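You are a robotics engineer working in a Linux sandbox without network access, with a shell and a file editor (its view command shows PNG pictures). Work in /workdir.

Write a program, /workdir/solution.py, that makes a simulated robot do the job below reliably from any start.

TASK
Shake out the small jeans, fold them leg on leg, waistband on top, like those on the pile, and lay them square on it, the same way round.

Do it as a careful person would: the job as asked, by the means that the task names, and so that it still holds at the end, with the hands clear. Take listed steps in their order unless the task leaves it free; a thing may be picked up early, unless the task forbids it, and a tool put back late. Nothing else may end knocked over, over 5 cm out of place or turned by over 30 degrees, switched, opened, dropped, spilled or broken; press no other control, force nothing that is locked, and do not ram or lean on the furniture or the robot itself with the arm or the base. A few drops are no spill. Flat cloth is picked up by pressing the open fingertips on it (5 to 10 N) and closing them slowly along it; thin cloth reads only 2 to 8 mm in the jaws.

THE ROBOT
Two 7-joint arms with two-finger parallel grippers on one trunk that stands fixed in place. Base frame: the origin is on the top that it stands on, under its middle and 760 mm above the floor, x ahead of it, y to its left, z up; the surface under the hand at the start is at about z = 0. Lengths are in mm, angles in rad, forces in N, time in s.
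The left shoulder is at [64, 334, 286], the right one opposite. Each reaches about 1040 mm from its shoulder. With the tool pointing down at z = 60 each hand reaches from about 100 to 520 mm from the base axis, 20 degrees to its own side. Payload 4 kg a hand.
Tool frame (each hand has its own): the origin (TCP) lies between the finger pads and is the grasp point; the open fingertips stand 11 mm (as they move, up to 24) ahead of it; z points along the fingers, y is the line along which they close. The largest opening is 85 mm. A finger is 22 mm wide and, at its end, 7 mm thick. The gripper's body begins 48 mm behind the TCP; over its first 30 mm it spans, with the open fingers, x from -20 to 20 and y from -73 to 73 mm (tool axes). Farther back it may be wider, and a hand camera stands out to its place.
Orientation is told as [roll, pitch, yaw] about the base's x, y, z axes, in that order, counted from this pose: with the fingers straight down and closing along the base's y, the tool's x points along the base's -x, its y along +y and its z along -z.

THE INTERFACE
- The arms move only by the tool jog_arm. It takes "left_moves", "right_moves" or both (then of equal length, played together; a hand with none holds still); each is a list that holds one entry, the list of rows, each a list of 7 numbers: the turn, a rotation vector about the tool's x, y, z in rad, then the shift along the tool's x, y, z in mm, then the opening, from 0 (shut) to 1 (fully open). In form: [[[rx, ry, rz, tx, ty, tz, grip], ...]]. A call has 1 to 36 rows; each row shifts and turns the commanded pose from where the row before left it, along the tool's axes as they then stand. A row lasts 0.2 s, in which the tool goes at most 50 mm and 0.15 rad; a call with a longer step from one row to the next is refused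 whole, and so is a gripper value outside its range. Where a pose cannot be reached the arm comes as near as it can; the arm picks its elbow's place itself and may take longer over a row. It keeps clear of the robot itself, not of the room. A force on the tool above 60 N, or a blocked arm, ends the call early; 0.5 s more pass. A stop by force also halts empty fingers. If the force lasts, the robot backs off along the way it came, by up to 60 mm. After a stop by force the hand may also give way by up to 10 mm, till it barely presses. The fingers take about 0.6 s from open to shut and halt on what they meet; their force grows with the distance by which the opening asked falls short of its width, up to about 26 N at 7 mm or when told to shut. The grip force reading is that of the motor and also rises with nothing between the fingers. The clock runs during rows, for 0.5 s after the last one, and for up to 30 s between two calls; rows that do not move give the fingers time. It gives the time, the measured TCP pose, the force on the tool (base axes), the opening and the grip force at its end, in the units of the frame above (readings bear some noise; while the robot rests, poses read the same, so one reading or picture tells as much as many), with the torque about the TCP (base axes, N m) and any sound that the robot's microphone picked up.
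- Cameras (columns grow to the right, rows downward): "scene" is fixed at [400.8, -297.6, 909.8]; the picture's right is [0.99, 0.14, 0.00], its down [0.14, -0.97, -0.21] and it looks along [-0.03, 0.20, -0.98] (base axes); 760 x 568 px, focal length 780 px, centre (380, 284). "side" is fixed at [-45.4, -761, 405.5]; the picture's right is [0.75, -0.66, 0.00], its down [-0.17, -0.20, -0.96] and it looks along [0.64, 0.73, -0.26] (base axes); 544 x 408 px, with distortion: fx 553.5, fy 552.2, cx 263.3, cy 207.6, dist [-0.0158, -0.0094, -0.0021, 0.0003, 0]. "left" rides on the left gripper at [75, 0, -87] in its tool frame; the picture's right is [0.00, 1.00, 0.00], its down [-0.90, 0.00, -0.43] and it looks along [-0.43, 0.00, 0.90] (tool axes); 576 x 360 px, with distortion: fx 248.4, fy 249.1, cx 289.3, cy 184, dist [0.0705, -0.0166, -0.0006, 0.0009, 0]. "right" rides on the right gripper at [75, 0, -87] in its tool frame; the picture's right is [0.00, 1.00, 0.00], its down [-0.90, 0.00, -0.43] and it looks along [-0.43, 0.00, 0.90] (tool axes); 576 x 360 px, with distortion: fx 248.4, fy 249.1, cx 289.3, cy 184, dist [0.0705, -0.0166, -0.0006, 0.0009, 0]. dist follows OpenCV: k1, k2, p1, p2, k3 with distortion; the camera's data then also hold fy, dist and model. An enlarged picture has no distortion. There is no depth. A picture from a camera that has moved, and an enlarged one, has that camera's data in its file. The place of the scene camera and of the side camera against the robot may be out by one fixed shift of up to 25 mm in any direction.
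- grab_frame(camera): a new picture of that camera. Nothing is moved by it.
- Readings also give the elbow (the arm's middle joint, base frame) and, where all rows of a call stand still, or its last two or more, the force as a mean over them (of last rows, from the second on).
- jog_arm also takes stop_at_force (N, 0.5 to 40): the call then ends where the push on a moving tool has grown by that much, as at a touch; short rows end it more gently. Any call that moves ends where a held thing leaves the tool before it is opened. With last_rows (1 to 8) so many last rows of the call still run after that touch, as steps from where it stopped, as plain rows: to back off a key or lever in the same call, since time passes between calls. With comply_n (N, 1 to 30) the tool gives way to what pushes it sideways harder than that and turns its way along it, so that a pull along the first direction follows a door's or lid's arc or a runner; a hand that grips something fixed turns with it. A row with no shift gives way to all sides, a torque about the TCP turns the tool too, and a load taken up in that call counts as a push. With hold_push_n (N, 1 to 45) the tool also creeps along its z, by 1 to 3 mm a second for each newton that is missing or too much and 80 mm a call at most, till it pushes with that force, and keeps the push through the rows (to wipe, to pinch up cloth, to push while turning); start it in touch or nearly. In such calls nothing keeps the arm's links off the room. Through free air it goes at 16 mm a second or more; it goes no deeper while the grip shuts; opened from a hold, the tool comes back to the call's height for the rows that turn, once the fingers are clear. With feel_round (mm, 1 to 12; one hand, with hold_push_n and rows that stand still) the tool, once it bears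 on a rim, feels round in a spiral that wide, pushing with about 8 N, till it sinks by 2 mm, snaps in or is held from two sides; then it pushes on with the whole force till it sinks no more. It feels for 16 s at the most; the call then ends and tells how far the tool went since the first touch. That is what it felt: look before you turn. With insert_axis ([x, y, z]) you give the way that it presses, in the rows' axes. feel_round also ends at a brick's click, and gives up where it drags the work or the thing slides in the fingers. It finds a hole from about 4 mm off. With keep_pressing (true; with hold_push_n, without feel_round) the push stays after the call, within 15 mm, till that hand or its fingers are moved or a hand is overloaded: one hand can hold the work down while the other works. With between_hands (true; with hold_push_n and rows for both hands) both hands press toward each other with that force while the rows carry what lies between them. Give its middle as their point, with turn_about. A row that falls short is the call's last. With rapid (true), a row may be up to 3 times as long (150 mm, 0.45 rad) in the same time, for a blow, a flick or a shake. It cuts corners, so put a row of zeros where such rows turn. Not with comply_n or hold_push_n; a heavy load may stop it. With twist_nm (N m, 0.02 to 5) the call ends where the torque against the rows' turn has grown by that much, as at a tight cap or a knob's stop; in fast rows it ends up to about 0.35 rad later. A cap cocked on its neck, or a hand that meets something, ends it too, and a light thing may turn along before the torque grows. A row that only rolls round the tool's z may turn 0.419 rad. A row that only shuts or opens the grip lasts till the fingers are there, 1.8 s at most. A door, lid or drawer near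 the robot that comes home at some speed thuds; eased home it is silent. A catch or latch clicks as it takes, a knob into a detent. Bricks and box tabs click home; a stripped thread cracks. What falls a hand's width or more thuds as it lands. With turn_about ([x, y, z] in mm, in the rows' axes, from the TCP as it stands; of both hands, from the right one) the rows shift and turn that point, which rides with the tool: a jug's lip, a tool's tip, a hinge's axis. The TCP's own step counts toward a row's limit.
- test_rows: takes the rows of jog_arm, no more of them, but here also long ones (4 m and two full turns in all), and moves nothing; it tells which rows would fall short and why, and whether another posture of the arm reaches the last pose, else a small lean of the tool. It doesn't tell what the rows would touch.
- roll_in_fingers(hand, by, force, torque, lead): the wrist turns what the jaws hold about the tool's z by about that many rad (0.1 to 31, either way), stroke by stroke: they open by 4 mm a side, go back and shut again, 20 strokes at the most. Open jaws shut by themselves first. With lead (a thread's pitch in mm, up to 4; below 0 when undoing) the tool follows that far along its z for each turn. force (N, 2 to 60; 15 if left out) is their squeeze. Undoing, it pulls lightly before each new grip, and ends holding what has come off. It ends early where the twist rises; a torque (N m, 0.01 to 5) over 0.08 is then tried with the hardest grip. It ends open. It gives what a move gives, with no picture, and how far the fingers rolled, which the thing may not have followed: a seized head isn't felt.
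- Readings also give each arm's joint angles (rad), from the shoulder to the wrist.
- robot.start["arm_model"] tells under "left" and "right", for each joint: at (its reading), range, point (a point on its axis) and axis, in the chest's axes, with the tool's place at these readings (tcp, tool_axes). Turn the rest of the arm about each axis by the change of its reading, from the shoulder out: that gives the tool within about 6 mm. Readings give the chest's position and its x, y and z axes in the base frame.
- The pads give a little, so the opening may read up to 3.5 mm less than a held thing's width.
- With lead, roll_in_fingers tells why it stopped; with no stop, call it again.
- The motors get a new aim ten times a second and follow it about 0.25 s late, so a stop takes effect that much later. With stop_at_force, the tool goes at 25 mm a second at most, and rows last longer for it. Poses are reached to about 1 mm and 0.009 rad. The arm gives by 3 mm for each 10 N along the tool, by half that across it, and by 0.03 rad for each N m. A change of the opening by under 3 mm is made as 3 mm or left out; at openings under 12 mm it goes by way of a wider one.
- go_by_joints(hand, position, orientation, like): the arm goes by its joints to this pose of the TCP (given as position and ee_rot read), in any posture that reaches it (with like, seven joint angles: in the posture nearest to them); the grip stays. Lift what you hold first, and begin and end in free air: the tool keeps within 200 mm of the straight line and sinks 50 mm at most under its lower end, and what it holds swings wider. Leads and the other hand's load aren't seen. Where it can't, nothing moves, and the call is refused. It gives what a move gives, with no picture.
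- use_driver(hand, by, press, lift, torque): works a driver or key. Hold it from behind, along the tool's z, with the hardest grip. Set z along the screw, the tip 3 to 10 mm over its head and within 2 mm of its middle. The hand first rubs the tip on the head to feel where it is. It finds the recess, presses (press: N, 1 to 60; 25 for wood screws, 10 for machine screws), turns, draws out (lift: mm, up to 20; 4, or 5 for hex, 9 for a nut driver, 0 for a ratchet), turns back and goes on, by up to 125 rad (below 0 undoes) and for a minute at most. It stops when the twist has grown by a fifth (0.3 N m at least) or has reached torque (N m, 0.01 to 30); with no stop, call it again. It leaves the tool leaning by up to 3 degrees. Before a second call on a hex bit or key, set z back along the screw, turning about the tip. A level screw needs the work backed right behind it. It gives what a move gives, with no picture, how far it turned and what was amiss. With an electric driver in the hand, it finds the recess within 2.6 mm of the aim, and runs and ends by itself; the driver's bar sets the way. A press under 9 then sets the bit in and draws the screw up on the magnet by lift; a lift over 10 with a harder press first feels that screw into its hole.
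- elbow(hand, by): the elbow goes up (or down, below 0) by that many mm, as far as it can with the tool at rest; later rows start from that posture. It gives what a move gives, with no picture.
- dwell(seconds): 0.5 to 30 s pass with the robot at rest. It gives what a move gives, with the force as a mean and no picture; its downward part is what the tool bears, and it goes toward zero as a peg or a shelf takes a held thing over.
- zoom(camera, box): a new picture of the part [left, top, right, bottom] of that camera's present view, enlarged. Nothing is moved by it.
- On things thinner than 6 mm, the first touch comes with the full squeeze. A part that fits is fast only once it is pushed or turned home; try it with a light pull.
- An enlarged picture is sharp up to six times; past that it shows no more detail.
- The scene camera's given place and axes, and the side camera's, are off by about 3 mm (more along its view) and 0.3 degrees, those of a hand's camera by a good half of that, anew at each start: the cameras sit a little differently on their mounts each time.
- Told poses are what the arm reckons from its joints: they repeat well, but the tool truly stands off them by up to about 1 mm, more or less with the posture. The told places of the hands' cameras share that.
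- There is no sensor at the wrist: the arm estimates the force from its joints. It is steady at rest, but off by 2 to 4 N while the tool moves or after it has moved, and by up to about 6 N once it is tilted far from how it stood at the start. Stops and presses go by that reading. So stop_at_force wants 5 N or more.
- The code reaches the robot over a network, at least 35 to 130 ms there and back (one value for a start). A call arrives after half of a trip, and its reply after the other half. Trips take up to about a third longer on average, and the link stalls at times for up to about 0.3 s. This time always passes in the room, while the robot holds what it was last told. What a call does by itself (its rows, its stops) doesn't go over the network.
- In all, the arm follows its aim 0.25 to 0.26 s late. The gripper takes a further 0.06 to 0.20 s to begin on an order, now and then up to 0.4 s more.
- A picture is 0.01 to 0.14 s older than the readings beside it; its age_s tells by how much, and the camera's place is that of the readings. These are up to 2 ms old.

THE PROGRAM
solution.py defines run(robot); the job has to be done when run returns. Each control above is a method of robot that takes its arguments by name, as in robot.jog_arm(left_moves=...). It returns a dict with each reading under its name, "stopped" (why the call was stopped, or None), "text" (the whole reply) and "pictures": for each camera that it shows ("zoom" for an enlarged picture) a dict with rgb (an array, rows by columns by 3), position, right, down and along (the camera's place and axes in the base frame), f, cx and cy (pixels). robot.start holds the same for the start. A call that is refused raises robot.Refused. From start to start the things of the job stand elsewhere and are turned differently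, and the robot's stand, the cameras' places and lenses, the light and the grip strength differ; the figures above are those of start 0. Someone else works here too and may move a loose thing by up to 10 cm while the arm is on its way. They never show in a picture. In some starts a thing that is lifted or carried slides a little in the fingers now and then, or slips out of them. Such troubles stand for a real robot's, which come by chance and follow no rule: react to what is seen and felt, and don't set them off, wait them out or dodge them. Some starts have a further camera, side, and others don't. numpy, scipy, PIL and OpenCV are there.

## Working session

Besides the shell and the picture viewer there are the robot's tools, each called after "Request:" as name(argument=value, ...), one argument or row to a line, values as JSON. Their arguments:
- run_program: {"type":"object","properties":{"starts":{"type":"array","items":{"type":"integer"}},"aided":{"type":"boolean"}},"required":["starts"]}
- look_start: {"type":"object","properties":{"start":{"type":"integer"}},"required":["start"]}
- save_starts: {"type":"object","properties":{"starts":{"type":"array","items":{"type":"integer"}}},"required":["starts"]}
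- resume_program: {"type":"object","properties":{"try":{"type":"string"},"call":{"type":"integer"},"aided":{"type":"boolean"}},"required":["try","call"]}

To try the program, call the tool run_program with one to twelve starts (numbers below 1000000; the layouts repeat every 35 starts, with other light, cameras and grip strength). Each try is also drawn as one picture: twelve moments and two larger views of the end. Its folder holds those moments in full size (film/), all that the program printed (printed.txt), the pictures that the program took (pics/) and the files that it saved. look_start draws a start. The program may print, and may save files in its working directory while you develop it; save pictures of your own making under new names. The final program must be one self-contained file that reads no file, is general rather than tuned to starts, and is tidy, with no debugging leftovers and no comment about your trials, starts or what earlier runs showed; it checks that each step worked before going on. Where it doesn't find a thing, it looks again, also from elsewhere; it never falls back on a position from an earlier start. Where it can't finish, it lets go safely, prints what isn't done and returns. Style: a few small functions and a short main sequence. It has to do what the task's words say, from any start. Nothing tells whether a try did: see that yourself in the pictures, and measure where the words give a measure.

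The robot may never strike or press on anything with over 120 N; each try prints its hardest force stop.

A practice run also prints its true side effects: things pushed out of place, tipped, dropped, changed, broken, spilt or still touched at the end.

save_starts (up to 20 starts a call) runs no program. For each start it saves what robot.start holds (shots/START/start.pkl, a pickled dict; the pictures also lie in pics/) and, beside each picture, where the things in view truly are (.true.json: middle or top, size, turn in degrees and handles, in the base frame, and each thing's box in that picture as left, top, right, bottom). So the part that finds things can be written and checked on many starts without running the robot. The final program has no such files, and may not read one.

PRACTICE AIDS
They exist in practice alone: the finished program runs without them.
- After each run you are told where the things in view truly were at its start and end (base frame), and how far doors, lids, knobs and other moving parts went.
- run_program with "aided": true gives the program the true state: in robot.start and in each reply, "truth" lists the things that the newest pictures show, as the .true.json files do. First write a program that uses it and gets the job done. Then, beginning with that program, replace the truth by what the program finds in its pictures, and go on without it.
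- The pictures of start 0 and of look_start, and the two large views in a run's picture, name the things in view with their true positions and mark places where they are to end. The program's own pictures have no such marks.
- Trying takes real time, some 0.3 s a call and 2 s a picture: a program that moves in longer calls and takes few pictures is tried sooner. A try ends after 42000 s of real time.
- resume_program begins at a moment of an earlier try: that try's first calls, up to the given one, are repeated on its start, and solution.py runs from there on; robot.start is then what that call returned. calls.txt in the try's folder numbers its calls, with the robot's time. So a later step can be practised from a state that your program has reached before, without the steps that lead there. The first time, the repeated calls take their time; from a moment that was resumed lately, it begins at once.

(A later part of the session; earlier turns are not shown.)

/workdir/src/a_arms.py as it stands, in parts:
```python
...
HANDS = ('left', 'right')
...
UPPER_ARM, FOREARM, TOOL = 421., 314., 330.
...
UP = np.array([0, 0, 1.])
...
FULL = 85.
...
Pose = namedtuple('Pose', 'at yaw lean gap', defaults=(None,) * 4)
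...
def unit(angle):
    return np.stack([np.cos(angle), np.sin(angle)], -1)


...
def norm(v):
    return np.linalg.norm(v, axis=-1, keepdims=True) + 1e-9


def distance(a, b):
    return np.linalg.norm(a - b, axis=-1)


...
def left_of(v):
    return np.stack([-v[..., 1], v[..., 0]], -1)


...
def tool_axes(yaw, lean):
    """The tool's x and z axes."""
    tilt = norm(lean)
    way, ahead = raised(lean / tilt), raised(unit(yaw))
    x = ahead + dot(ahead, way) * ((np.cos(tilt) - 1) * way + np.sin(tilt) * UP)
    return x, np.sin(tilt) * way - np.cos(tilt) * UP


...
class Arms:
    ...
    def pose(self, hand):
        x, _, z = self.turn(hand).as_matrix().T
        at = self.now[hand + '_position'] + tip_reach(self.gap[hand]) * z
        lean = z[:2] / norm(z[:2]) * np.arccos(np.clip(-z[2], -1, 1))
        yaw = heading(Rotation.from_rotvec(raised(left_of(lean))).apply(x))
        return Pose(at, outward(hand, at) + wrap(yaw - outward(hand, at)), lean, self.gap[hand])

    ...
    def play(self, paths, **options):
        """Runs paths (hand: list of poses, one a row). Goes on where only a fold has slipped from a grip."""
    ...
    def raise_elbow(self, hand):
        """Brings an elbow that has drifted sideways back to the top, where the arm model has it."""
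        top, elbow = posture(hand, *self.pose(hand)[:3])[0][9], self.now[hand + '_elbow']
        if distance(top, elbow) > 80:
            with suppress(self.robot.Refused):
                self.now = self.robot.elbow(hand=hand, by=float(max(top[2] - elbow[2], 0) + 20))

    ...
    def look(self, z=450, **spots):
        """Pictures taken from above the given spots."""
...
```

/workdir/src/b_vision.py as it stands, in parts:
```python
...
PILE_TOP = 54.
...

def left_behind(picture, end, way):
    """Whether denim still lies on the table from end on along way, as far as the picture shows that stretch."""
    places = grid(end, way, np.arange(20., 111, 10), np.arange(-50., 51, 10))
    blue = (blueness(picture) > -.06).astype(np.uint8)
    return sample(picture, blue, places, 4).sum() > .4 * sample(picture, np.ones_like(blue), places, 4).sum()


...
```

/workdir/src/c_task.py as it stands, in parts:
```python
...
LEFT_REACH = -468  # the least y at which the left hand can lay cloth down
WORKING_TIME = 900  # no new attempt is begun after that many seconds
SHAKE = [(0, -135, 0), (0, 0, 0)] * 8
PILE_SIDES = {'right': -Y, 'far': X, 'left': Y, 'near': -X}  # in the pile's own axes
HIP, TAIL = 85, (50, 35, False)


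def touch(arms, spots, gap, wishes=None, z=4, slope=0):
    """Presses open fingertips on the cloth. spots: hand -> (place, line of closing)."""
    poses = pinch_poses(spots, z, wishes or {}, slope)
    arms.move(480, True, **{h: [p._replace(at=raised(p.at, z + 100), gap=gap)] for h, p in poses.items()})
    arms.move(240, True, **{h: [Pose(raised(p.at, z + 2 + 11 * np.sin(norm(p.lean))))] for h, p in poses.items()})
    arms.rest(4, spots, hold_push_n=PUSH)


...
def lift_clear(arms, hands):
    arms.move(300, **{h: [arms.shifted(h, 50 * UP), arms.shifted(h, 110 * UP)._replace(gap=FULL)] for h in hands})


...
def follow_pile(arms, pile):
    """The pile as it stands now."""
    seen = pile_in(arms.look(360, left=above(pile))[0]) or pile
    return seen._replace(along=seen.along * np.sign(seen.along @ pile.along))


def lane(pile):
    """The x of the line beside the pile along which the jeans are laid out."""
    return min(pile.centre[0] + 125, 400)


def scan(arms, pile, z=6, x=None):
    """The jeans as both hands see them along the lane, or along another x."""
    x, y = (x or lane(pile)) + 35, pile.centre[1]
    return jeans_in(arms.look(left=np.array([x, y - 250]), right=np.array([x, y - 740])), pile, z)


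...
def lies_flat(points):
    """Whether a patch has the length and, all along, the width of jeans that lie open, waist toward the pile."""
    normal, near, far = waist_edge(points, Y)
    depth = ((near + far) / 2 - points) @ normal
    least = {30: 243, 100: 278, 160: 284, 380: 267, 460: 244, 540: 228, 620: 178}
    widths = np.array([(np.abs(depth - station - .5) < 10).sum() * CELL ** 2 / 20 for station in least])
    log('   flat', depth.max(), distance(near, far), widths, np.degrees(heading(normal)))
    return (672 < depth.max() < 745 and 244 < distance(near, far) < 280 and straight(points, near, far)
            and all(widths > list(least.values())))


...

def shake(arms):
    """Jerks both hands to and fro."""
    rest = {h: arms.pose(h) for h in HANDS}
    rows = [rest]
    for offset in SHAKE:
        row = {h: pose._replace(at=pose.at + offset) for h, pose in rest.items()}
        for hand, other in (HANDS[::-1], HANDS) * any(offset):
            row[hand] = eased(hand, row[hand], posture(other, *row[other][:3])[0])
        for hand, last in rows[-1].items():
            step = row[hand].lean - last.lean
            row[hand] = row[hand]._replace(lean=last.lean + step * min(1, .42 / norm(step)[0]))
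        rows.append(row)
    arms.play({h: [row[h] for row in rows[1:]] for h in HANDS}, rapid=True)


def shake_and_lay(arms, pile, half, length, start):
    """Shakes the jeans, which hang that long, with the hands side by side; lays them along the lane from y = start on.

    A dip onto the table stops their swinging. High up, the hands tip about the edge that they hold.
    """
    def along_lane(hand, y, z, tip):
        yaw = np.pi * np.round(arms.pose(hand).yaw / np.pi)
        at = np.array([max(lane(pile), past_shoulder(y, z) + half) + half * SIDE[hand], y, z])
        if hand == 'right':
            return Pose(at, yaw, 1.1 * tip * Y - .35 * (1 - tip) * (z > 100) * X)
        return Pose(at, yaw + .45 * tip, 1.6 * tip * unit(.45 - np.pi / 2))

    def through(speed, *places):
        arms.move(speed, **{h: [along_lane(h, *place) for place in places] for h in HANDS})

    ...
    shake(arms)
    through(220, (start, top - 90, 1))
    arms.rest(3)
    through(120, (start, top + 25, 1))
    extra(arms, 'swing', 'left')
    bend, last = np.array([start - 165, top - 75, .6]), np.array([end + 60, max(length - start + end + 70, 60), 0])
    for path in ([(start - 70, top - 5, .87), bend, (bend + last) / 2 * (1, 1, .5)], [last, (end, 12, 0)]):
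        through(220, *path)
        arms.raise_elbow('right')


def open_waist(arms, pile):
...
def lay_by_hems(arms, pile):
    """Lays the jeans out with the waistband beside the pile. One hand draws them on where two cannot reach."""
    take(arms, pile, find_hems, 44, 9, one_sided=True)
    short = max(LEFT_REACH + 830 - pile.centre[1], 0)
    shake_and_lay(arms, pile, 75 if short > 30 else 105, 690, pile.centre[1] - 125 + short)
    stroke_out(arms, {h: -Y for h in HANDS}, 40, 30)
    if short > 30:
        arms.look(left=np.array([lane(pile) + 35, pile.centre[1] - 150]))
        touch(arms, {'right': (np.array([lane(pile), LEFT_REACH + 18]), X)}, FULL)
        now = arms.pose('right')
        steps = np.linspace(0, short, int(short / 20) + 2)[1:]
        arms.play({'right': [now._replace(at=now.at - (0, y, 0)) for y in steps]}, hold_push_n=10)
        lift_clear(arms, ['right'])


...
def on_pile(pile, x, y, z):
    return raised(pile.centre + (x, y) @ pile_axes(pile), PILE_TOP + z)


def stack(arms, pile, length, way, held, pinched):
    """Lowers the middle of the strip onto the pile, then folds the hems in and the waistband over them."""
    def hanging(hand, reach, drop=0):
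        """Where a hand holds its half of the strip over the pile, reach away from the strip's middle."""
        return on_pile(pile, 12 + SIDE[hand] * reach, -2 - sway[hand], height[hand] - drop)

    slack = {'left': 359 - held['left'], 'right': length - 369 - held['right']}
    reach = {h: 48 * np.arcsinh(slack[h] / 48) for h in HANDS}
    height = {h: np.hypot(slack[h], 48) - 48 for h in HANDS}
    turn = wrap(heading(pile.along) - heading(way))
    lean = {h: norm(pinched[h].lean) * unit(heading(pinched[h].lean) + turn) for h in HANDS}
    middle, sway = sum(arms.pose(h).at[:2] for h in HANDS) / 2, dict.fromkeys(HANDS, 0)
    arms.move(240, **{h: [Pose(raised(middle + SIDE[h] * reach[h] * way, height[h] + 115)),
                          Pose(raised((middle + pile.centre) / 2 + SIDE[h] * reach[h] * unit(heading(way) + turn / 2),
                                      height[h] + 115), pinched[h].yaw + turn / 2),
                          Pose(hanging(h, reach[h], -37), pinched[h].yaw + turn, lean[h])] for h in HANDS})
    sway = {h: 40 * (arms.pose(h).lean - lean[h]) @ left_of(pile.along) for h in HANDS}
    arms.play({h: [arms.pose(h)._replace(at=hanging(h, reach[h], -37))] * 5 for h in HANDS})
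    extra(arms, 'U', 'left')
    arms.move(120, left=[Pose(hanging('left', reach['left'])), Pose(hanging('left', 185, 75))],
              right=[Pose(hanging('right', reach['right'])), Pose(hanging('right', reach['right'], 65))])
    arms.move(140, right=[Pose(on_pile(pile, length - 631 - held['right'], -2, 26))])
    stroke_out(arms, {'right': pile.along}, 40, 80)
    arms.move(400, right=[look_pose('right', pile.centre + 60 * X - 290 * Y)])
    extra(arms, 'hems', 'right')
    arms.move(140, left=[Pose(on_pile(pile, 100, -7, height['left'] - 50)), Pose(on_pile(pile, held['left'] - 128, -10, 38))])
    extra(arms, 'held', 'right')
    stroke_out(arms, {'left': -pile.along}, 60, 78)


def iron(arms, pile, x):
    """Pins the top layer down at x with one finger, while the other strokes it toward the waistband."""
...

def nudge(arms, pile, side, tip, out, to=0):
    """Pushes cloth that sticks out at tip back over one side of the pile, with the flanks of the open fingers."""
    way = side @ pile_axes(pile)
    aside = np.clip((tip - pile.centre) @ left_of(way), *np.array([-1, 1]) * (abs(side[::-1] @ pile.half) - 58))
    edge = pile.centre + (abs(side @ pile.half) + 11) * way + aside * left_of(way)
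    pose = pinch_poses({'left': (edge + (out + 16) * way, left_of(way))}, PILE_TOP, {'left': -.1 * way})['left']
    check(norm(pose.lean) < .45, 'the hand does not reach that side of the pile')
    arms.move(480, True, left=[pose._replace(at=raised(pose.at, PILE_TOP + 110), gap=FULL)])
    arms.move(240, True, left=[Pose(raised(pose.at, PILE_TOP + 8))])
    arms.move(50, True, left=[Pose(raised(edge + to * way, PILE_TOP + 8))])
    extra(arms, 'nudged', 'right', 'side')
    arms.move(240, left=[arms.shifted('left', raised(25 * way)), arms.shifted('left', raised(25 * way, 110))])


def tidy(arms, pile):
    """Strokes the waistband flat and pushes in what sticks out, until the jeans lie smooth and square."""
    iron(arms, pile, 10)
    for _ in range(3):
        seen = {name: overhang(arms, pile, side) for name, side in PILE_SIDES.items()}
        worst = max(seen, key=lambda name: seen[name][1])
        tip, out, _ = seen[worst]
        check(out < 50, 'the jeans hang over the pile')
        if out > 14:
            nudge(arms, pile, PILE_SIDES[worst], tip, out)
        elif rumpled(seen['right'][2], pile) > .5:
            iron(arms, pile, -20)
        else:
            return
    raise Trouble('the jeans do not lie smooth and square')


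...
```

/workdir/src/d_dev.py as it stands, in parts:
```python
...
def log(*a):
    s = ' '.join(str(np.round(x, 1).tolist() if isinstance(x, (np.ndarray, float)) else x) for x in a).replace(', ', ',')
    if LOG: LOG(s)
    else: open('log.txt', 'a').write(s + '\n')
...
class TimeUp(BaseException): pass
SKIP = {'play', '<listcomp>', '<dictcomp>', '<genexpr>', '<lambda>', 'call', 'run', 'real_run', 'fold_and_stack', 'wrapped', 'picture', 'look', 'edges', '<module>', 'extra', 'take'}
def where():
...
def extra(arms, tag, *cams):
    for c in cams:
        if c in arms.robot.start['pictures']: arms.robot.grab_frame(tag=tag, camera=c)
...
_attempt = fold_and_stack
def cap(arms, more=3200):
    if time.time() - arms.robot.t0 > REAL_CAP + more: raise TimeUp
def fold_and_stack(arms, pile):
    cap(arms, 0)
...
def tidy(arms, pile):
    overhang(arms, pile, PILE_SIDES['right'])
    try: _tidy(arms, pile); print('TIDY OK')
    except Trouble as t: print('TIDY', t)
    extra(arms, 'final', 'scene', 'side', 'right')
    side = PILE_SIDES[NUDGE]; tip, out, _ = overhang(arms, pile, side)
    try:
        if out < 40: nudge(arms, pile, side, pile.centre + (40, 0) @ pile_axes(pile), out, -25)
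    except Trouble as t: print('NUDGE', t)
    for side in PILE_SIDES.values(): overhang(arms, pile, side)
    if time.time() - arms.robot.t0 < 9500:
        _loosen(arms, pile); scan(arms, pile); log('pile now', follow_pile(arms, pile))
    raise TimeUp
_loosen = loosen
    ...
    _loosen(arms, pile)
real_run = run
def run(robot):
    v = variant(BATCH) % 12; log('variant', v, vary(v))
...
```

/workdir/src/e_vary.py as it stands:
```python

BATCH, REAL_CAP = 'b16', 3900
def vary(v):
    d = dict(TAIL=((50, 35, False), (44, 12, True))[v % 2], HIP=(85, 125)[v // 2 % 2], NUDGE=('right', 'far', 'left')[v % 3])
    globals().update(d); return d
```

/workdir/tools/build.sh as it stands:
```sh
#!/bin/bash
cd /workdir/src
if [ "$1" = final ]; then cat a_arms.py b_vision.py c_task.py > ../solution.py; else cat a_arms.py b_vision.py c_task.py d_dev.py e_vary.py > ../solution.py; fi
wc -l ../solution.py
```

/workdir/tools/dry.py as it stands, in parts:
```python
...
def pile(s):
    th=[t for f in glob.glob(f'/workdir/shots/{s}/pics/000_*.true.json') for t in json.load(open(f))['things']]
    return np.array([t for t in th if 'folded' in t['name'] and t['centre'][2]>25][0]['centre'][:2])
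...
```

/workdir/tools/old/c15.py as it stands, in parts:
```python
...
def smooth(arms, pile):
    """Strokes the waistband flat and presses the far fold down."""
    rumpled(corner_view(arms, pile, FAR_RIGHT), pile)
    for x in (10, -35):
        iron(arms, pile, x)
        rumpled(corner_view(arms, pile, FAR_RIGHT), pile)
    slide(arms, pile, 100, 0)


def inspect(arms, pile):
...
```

```bash
cd /workdir; python3 - <<'E'
p='src/c_task.py'; s=open(p).read()
def rep(a,b):
    global s
    assert s.count(a)==1,a; s=s.replace(a,b)
rep("HIP, TAIL = 85, (50, 35, False)\n","HIP, TAIL = 85, (50, 35, False)\nDROP, RISE, YAW, MODE, PARTIAL, AWAY = 0, 25, .45, (8, 0), False, 0\n")
rep("SHAKE = [(0, -135, 0), (0, 0, 0)] * 8\n","")
rep("    for offset in SHAKE:\n","    for offset in [(0, -135, 0), (0, 0, 0)] * MODE[0]:\n")
rep('''def shake_and_lay(''','''def flick(arms):
    """Snaps the cloth up and down from the wrists."""
    rows = {}
    for hand in HANDS:
        rest = arms.pose(hand)
        lean = rest.lean * (1 + .22 / norm(rest.lean))
        rise = TOOL * (tool_axes(rest.yaw, lean)[1] - tool_axes(rest.yaw, rest.lean)[1])
        rows[hand] = [rest._replace(at=rest.at + rise, lean=lean), rest] * MODE[1]
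    arms.play(rows, rapid=True)


def shake_and_lay(''')
rep("return Pose(at, yaw + .45 * tip, 1.6 * tip * unit(.45 - np.pi / 2))","return Pose(at - DROP * tip * UP, yaw + YAW * tip, 1.6 * tip * unit(YAW - np.pi / 2))")
rep("""    shake(arms)
    through(220, (start, top - 90, 1))
    arms.rest(3)
    through(120, (start, top + 25, 1))
""","""    if MODE[0]: shake(arms)
    if MODE[1]: flick(arms)
    through(220, (start - AWAY, top - 90, 1))
    arms.rest(3)
    through(120, (start, top + RISE, 1))
""")
rep("""        arms.raise_elbow('right')
""","""        arms.raise_elbow('right')
        if PARTIAL: return extra(arms, 'laid', 'scene', 'left')
""")
rep("""        arms.look(left=np.array([lane(pile) + 35, pile.centre[1] - 150]))
        touch(arms, {'right': (np.array([lane(pile), LEFT_REACH + 18]), X)}, FULL)
""","""        touch(arms, {'right': (astride(scan(arms, pile), np.array([lane(pile), LEFT_REACH + 18])), X)}, FULL)
""")
rep("540: 228, 620: 178}","540: 220, 620: 160}")
rep("slack = {'left': 359 - held['left'], 'right': length - 369 - held['right']}","slack = {'left': 375 - held['left'], 'right': length - 385 - held['right']}")
rep("length - 631 - held","length - 656 - held")
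rep("held['left'] - 128","held['left'] - 129")
rep('''def nudge(''','''def press(arms, pile, x):
    """Presses the top layer down across the pile at x."""
    touch(arms, {'left': (on_pile(pile, x, -5, 0)[:2], left_of(pile.along))}, 70, z=PILE_TOP + 30)
    lift_clear(arms, ['left'])


def nudge(''')
rep("""    iron(arms, pile, 10)
""","""    for x in (10, -35):
        iron(arms, pile, x)
        extra(arms, 'ironed', 'right')
    press(arms, pile, -105)
    extra(arms, 'pressed', 'right')
""")
open(p,'w').write(s)
p='src/b_vision.py'; s=open(p).read()
rep('''def left_behind(''','''def astride(points, spot):
    """The place beside spot where fingers that are open along x both stand best on a patch."""
    places = spot + np.arange(-30, 31, 3)[:, None] * X
    cover = [(distance(points, places[:, None] + side * FULL / 2 * X) < 22).sum(1) for side in (-1, 1)]
    return places[np.min(cover, 0).argmax()]


def left_behind(''')
open(p,'w').write(s)
p='src/d_dev.py'; s=open(p).read()
a=s.index("    side = PILE_SIDES[NUDGE]"); b=s.index("    raise TimeUp\n_loosen")
s=s[:a]+"    _loosen(arms, pile); scan(arms, pile); log('pile now', follow_pile(arms, pile))\n"+s[b:]
s=s.replace("real_run = run\n","""_lay = shake_and_lay; done_lays = set()
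def shake_and_lay(arms, pile, half, length, start):
    lay = {660: 2, 690: 3}.get(length, 1)
    base = dict(DROP=0, RISE=25, YAW=.45, MODE=(8, 0), PARTIAL=False, AWAY=0)
    todo = SAMPLES[lay] if lay not in done_lays else SAMPLES[lay][-1:]; done_lays.add(lay)
    for k, d in enumerate(todo):
        globals().update(base); globals().update(d, PARTIAL=k < len(todo) - 1); log('sample', lay, d)
        _lay(arms, pile, half, length, start)
real_run = run
""")
s=s.replace("'extra', 'take'}","'extra', 'take', 'through'}")
open(p,'w').write(s)
open('src/e_vary.py','w').write('''
BATCH, REAL_CAP = 'b17', 2600
def vary(v):
    S, F = (4, 0), (0, 8)
    two = [dict(MODE=F, DROP=22, RISE=55), dict(MODE=S), dict(MODE=S, DROP=22), dict(MODE=S, DROP=45, RISE=55), dict(MODE=S, DROP=22, RISE=55, YAW=.15)]
    k = (0, 2, 0, 3, 4)[v % 5]; two = two[k:] + two[:k]
    three = [dict(MODE=F, DROP=20, RISE=40), dict(MODE=S), dict(MODE=S, DROP=20, RISE=40, AWAY=80)]; three = three[v % 3:] + three[:v % 3]
    d = dict(TAIL=((50, 35, False), (44, 12, True))[v % 2], HIP=(85, 125)[v // 2 % 2])
    globals().update(d, SAMPLES={1: [dict(MODE=(6, 5))], 2: two + [dict(MODE=(4, 5), DROP=22, RISE=55)], 3: three + [dict(MODE=(3, 5), DROP=20, RISE=40)]}); return d
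''')
E
sed -i 's/def cap(arms, more=3200)/def cap(arms, more=3600)/' src/d_dev.py; tools/build.sh; for L in 16 13 32 7; do (V=$L python3 tools/dry.py $L > /tmp/dry_$L.txt 2>&1 &) ; done; sleep 100; cat /tmp/dry_{16,13,32,7}.txt
```

```text
1130 ../solution.py
==== 16 [275. 414.]
>>> TIDY OK
>>> time up
[(314.8, 'left', 6, 3), (314.8, 'left', 7, 13)] 376 34
   elbow left wall gap 291.0 at 304.0
   elbow right wall gap 333.0 at 36.0 wardrobe 191.0 at 31.0
==== 13 [325. 414.]
>>> TIDY OK
>>> time up
[] 376 34
   elbow left wall gap 291.0 at 303.0
   elbow right wall gap 283.0 at 36.0 wardrobe 141.0 at 65.0
==== 32 [425. 364.]
>>> TIDY OK
>>> time up
[] 376 31
   elbow left wall gap 237.0 at 354.0
   elbow right wall gap 183.0 at 36.0 wardrobe 129.0 at 69.0
==== 7 [425. 164.]
>>> TIDY OK
>>> time up
[] 380 34
   elbow left wall gap 241.0 at 36.0
   elbow right wall gap 187.0 at 36.0 wardrobe 218.0 at 119.0
```

```bash
cd /workdir; V=1 python3 tools/dry.py 16 v e 2>&1 | grep "iron\|press" | cut -c1-170;  V=1 python3 tools/dry.py 23 v e 2>&1 | grep "iron\|press\|>>>\|^\[" | cut -c1-170
```

```text
#209 [305.3/6] tidy.tidy.iron.touch.move s0 l:[287,409,185] w8.0 L[-10,0] Y90 q[-0.3,0.1,0.0,2.1,0.1,1.0,-1.3] r:[279,124,450] w85.0 L[-1,25] Y0 q[0.8,0.2,-0.2,1.2,-0.2,1
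#210 [306.5/6] tidy.tidy.iron.touch.move s0 l:[285,409,76] w8.0 L[-10,0] Y90 q[-0.3,0.3,0.0,2.3,0.1,0.7,-1.3] r:[279,124,450] w85.0 L[-1,25] Y0 q[0.8,0.2,-0.2,1.2,-0.2,1.
#211 [307.8/6] tidy.tidy.iron.touch.rest s0 l:[285,409,76] w8.0 L[-10,0] Y90 q[-0.3,0.3,0.0,2.3,0.1,0.7,-1.3] r:[279,124,450] w85.0 L[-1,25] Y0 q[0.8,0.2,-0.2,1.2,-0.2,1.
#212 [310.0/6] tidy.tidy.iron s0 l:[245,409,69] w85.0 L[-10,0] Y90 q[-0.3,0.3,0.0,2.4,0.1,0.6,-1.3] r:[279,124,450] w85.0 L[-1,25] Y0 q[0.8,0.2,-0.2,1.2,-0.2,1.4,-1.0] 
#213 [310.9/6] tidy.tidy.iron.lift_clear.move s0 l:[247,409,192] w85.0 L[-10,0] Y90 q[-0.3,0.0,0.0,2.2,0.1,1.1,-1.3] r:[279,124,450] w85.0 L[-1,25] Y0 q[0.8,0.2,-0.2,1.2,
#215 [312.3/6] tidy.tidy.iron.touch.move s0 l:[242,410,185] w8.0 L[-10,-3] Y90 q[-0.3,0.0,0.1,2.2,0.0,1.0,-1.2] r:[279,124,450] w85.0 L[-1,25] Y0 q[0.8,0.2,-0.2,1.2,-0.2,
#216 [313.4/6] tidy.tidy.iron.touch.move s0 l:[240,409,76] w8.0 L[-10,-3] Y90 q[-0.3,0.3,0.1,2.4,0.0,0.6,-1.2] r:[279,124,450] w85.0 L[-1,25] Y0 q[0.8,0.2,-0.2,1.2,-0.2,1
#217 [314.8/6] tidy.tidy.iron.touch.rest s0 l:[240,409,76] w8.0 L[-10,-3] Y90 q[-0.3,0.3,0.1,2.4,0.0,0.6,-1.2] r:[279,124,450] w85.0 L[-1,25] Y0 q[0.8,0.2,-0.2,1.2,-0.2,1
#218 [316.9/7] tidy.tidy.iron s0 l:[200,409,69] w85.0 L[-10,-3] Y90 q[-0.4,0.3,0.0,2.5,0.0,0.5,-1.1] r:[279,124,450] w85.0 L[-1,25] Y0 q[0.8,0.2,-0.2,1.2,-0.2,1.4,-1.0] 
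#219 [317.9/7] tidy.tidy.iron.lift_clear.move s0 l:[202,409,192] w85.0 L[-10,-3] Y90 q[-0.4,-0.1,0.0,2.3,0.0,1.1,-1.1] r:[279,124,450] w85.0 L[-1,25] Y0 q[0.8,0.2,-0.2,1.
#221 [319.6/7] tidy.tidy.press.touch.move s0 l:[172,409,189] w70.0 L[-24,0] Y0 q[-0.3,0.1,-0.0,2.3,0.1,1.2,0.2] r:[279,124,450] w85.0 L[-1,25] Y0 q[0.8,0.2,-0.2,1.2,-0.2,
#222 [320.6/7] tidy.tidy.press.touch.move s0 l:[170,409,91] w70.0 L[-24,0] Y0 q[-0.3,0.3,-0.0,2.4,0.2,0.8,0.2] r:[279,124,450] w85.0 L[-1,25] Y0 q[0.8,0.2,-0.2,1.2,-0.2,1
#223 [321.9/7] tidy.tidy.press.touch.rest s0 l:[170,409,91] w70.0 L[-24,0] Y0 q[-0.3,0.3,-0.0,2.4,0.2,0.8,0.2] r:[279,124,450] w85.0 L[-1,25] Y0 q[0.8,0.2,-0.2,1.2,-0.2,1
#224 [322.9/7] tidy.tidy.press.lift_clear.move s0 l:[168,409,196] w85.0 L[-24,0] Y0 q[-0.3,0.1,-0.0,2.3,0.1,1.2,0.2] r:[279,124,450] w85.0 L[-1,25] Y0 q[0.8,0.2,-0.2,1.2,
#215 [309.9/11] tidy.tidy.iron.touch.move s0 l:[237,159,185] w8.0 L[-10,0] Y-90 q[1.0,0.1,0.4,2.2,-0.2,1.0,1.1] r:[229,-126,450] w85.0 L[-8,17] Y0 q[-0.8,0.6,-2.2,1.6,0.3
#216 [311.0/11] tidy.tidy.iron.touch.move s0 l:[235,159,76] w8.0 L[-10,0] Y-90 q[0.9,0.3,0.3,2.3,-0.3,0.7,1.3] r:[229,-126,450] w85.0 L[-8,17] Y0 q[-0.8,0.6,-2.2,1.6,0.3,
#217 [312.4/11] tidy.tidy.iron.touch.rest s0 l:[235,159,76] w8.0 L[-10,0] Y-90 q[0.9,0.3,0.3,2.3,-0.3,0.7,1.3] r:[229,-126,450] w85.0 L[-8,17] Y0 q[-0.8,0.6,-2.2,1.6,0.3,
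#218 [314.5/11] tidy.tidy.iron s0 l:[195,159,69] w85.0 L[-10,0] Y-90 q[0.9,0.3,0.3,2.4,-0.3,0.6,1.2] r:[229,-126,450] w85.0 L[-8,17] Y0 q[-0.8,0.6,-2.2,1.6,0.3,1.7,-1.4] 
#219 [315.5/11] tidy.tidy.iron.lift_clear.move s0 l:[197,159,192] w85.0 L[-10,0] Y-90 q[1.1,0.0,0.3,2.2,-0.1,1.0,0.9] r:[229,-126,450] w85.0 L[-8,17] Y0 q[-0.8,0.6,-2.2,1
#221 [316.8/11] tidy.tidy.iron.touch.move s0 l:[192,159,185] w8.0 L[-10,0] Y-90 q[1.1,0.0,0.3,2.3,-0.1,1.0,0.9] r:[229,-126,450] w85.0 L[-8,17] Y0 q[-0.8,0.6,-2.2,1.6,0.3
#222 [318.0/11] tidy.tidy.iron.touch.move s0 l:[190,159,76] w8.0 L[-10,0] Y-90 q[1.0,0.3,0.3,2.4,-0.3,0.6,1.2] r:[229,-126,450] w85.0 L[-8,17] Y0 q[-0.8,0.6,-2.2,1.6,0.3,
#223 [319.3/11] tidy.tidy.iron.touch.rest s0 l:[190,159,76] w8.0 L[-10,0] Y-90 q[1.0,0.3,0.3,2.4,-0.3,0.6,1.2] r:[229,-126,450] w85.0 L[-8,17] Y0 q[-0.8,0.6,-2.2,1.6,0.3,
#224 [321.5/11] tidy.tidy.iron s0 l:[150,159,69] w85.0 L[-10,0] Y-90 q[1.0,0.3,0.2,2.5,-0.4,0.5,1.1] r:[229,-126,450] w85.0 L[-8,17] Y0 q[-0.8,0.6,-2.2,1.6,0.3,1.7,-1.4] 
#225 [322.4/11] tidy.tidy.iron.lift_clear.move s0 l:[152,159,192] w85.0 L[-10,0] Y-90 q[1.2,-0.1,0.3,2.3,-0.1,1.0,0.8] r:[229,-126,450] w85.0 L[-8,17] Y0 q[-0.8,0.6,-2.2,
#227 [324.2/11] tidy.tidy.press.touch.move s0 l:[122,159,189] w70.0 L[-24,0] Y0 q[1.1,0.1,0.4,2.3,-0.3,1.1,-0.5] r:[229,-126,450] w85.0 L[-8,17] Y0 q[-0.8,0.6,-2.2,1.6,0.
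#228 [325.1/11] tidy.tidy.press.touch.move s0 l:[120,159,91] w70.0 L[-24,0] Y0 q[1.0,0.4,0.4,2.4,-0.5,0.8,-0.2] r:[229,-126,450] w85.0 L[-8,17] Y0 q[-0.8,0.6,-2.2,1.6,0.3
#229 [326.5/11] tidy.tidy.press.touch.rest s0 l:[120,159,91] w70.0 L[-24,0] Y0 q[1.0,0.4,0.3,2.4,-0.5,0.8,-0.2] r:[229,-126,450] w85.0 L[-8,17] Y0 q[-0.8,0.6,-2.2,1.6,0.3
#230 [327.4/11] tidy.tidy.press.lift_clear.move s0 l:[118,159,196] w85.0 L[-24,0] Y0 q[1.1,0.1,0.4,2.3,-0.3,1.2,-0.5] r:[229,-126,450] w85.0 L[-8,17] Y0 q[-0.8,0.6,-2.2,1
>>> TIDY OK
>>> time up
[(52.2, 'right', 0, 3), (86.1, 'right', 0, 3), (319.3, 'left', 7, 4)] 380 12
```

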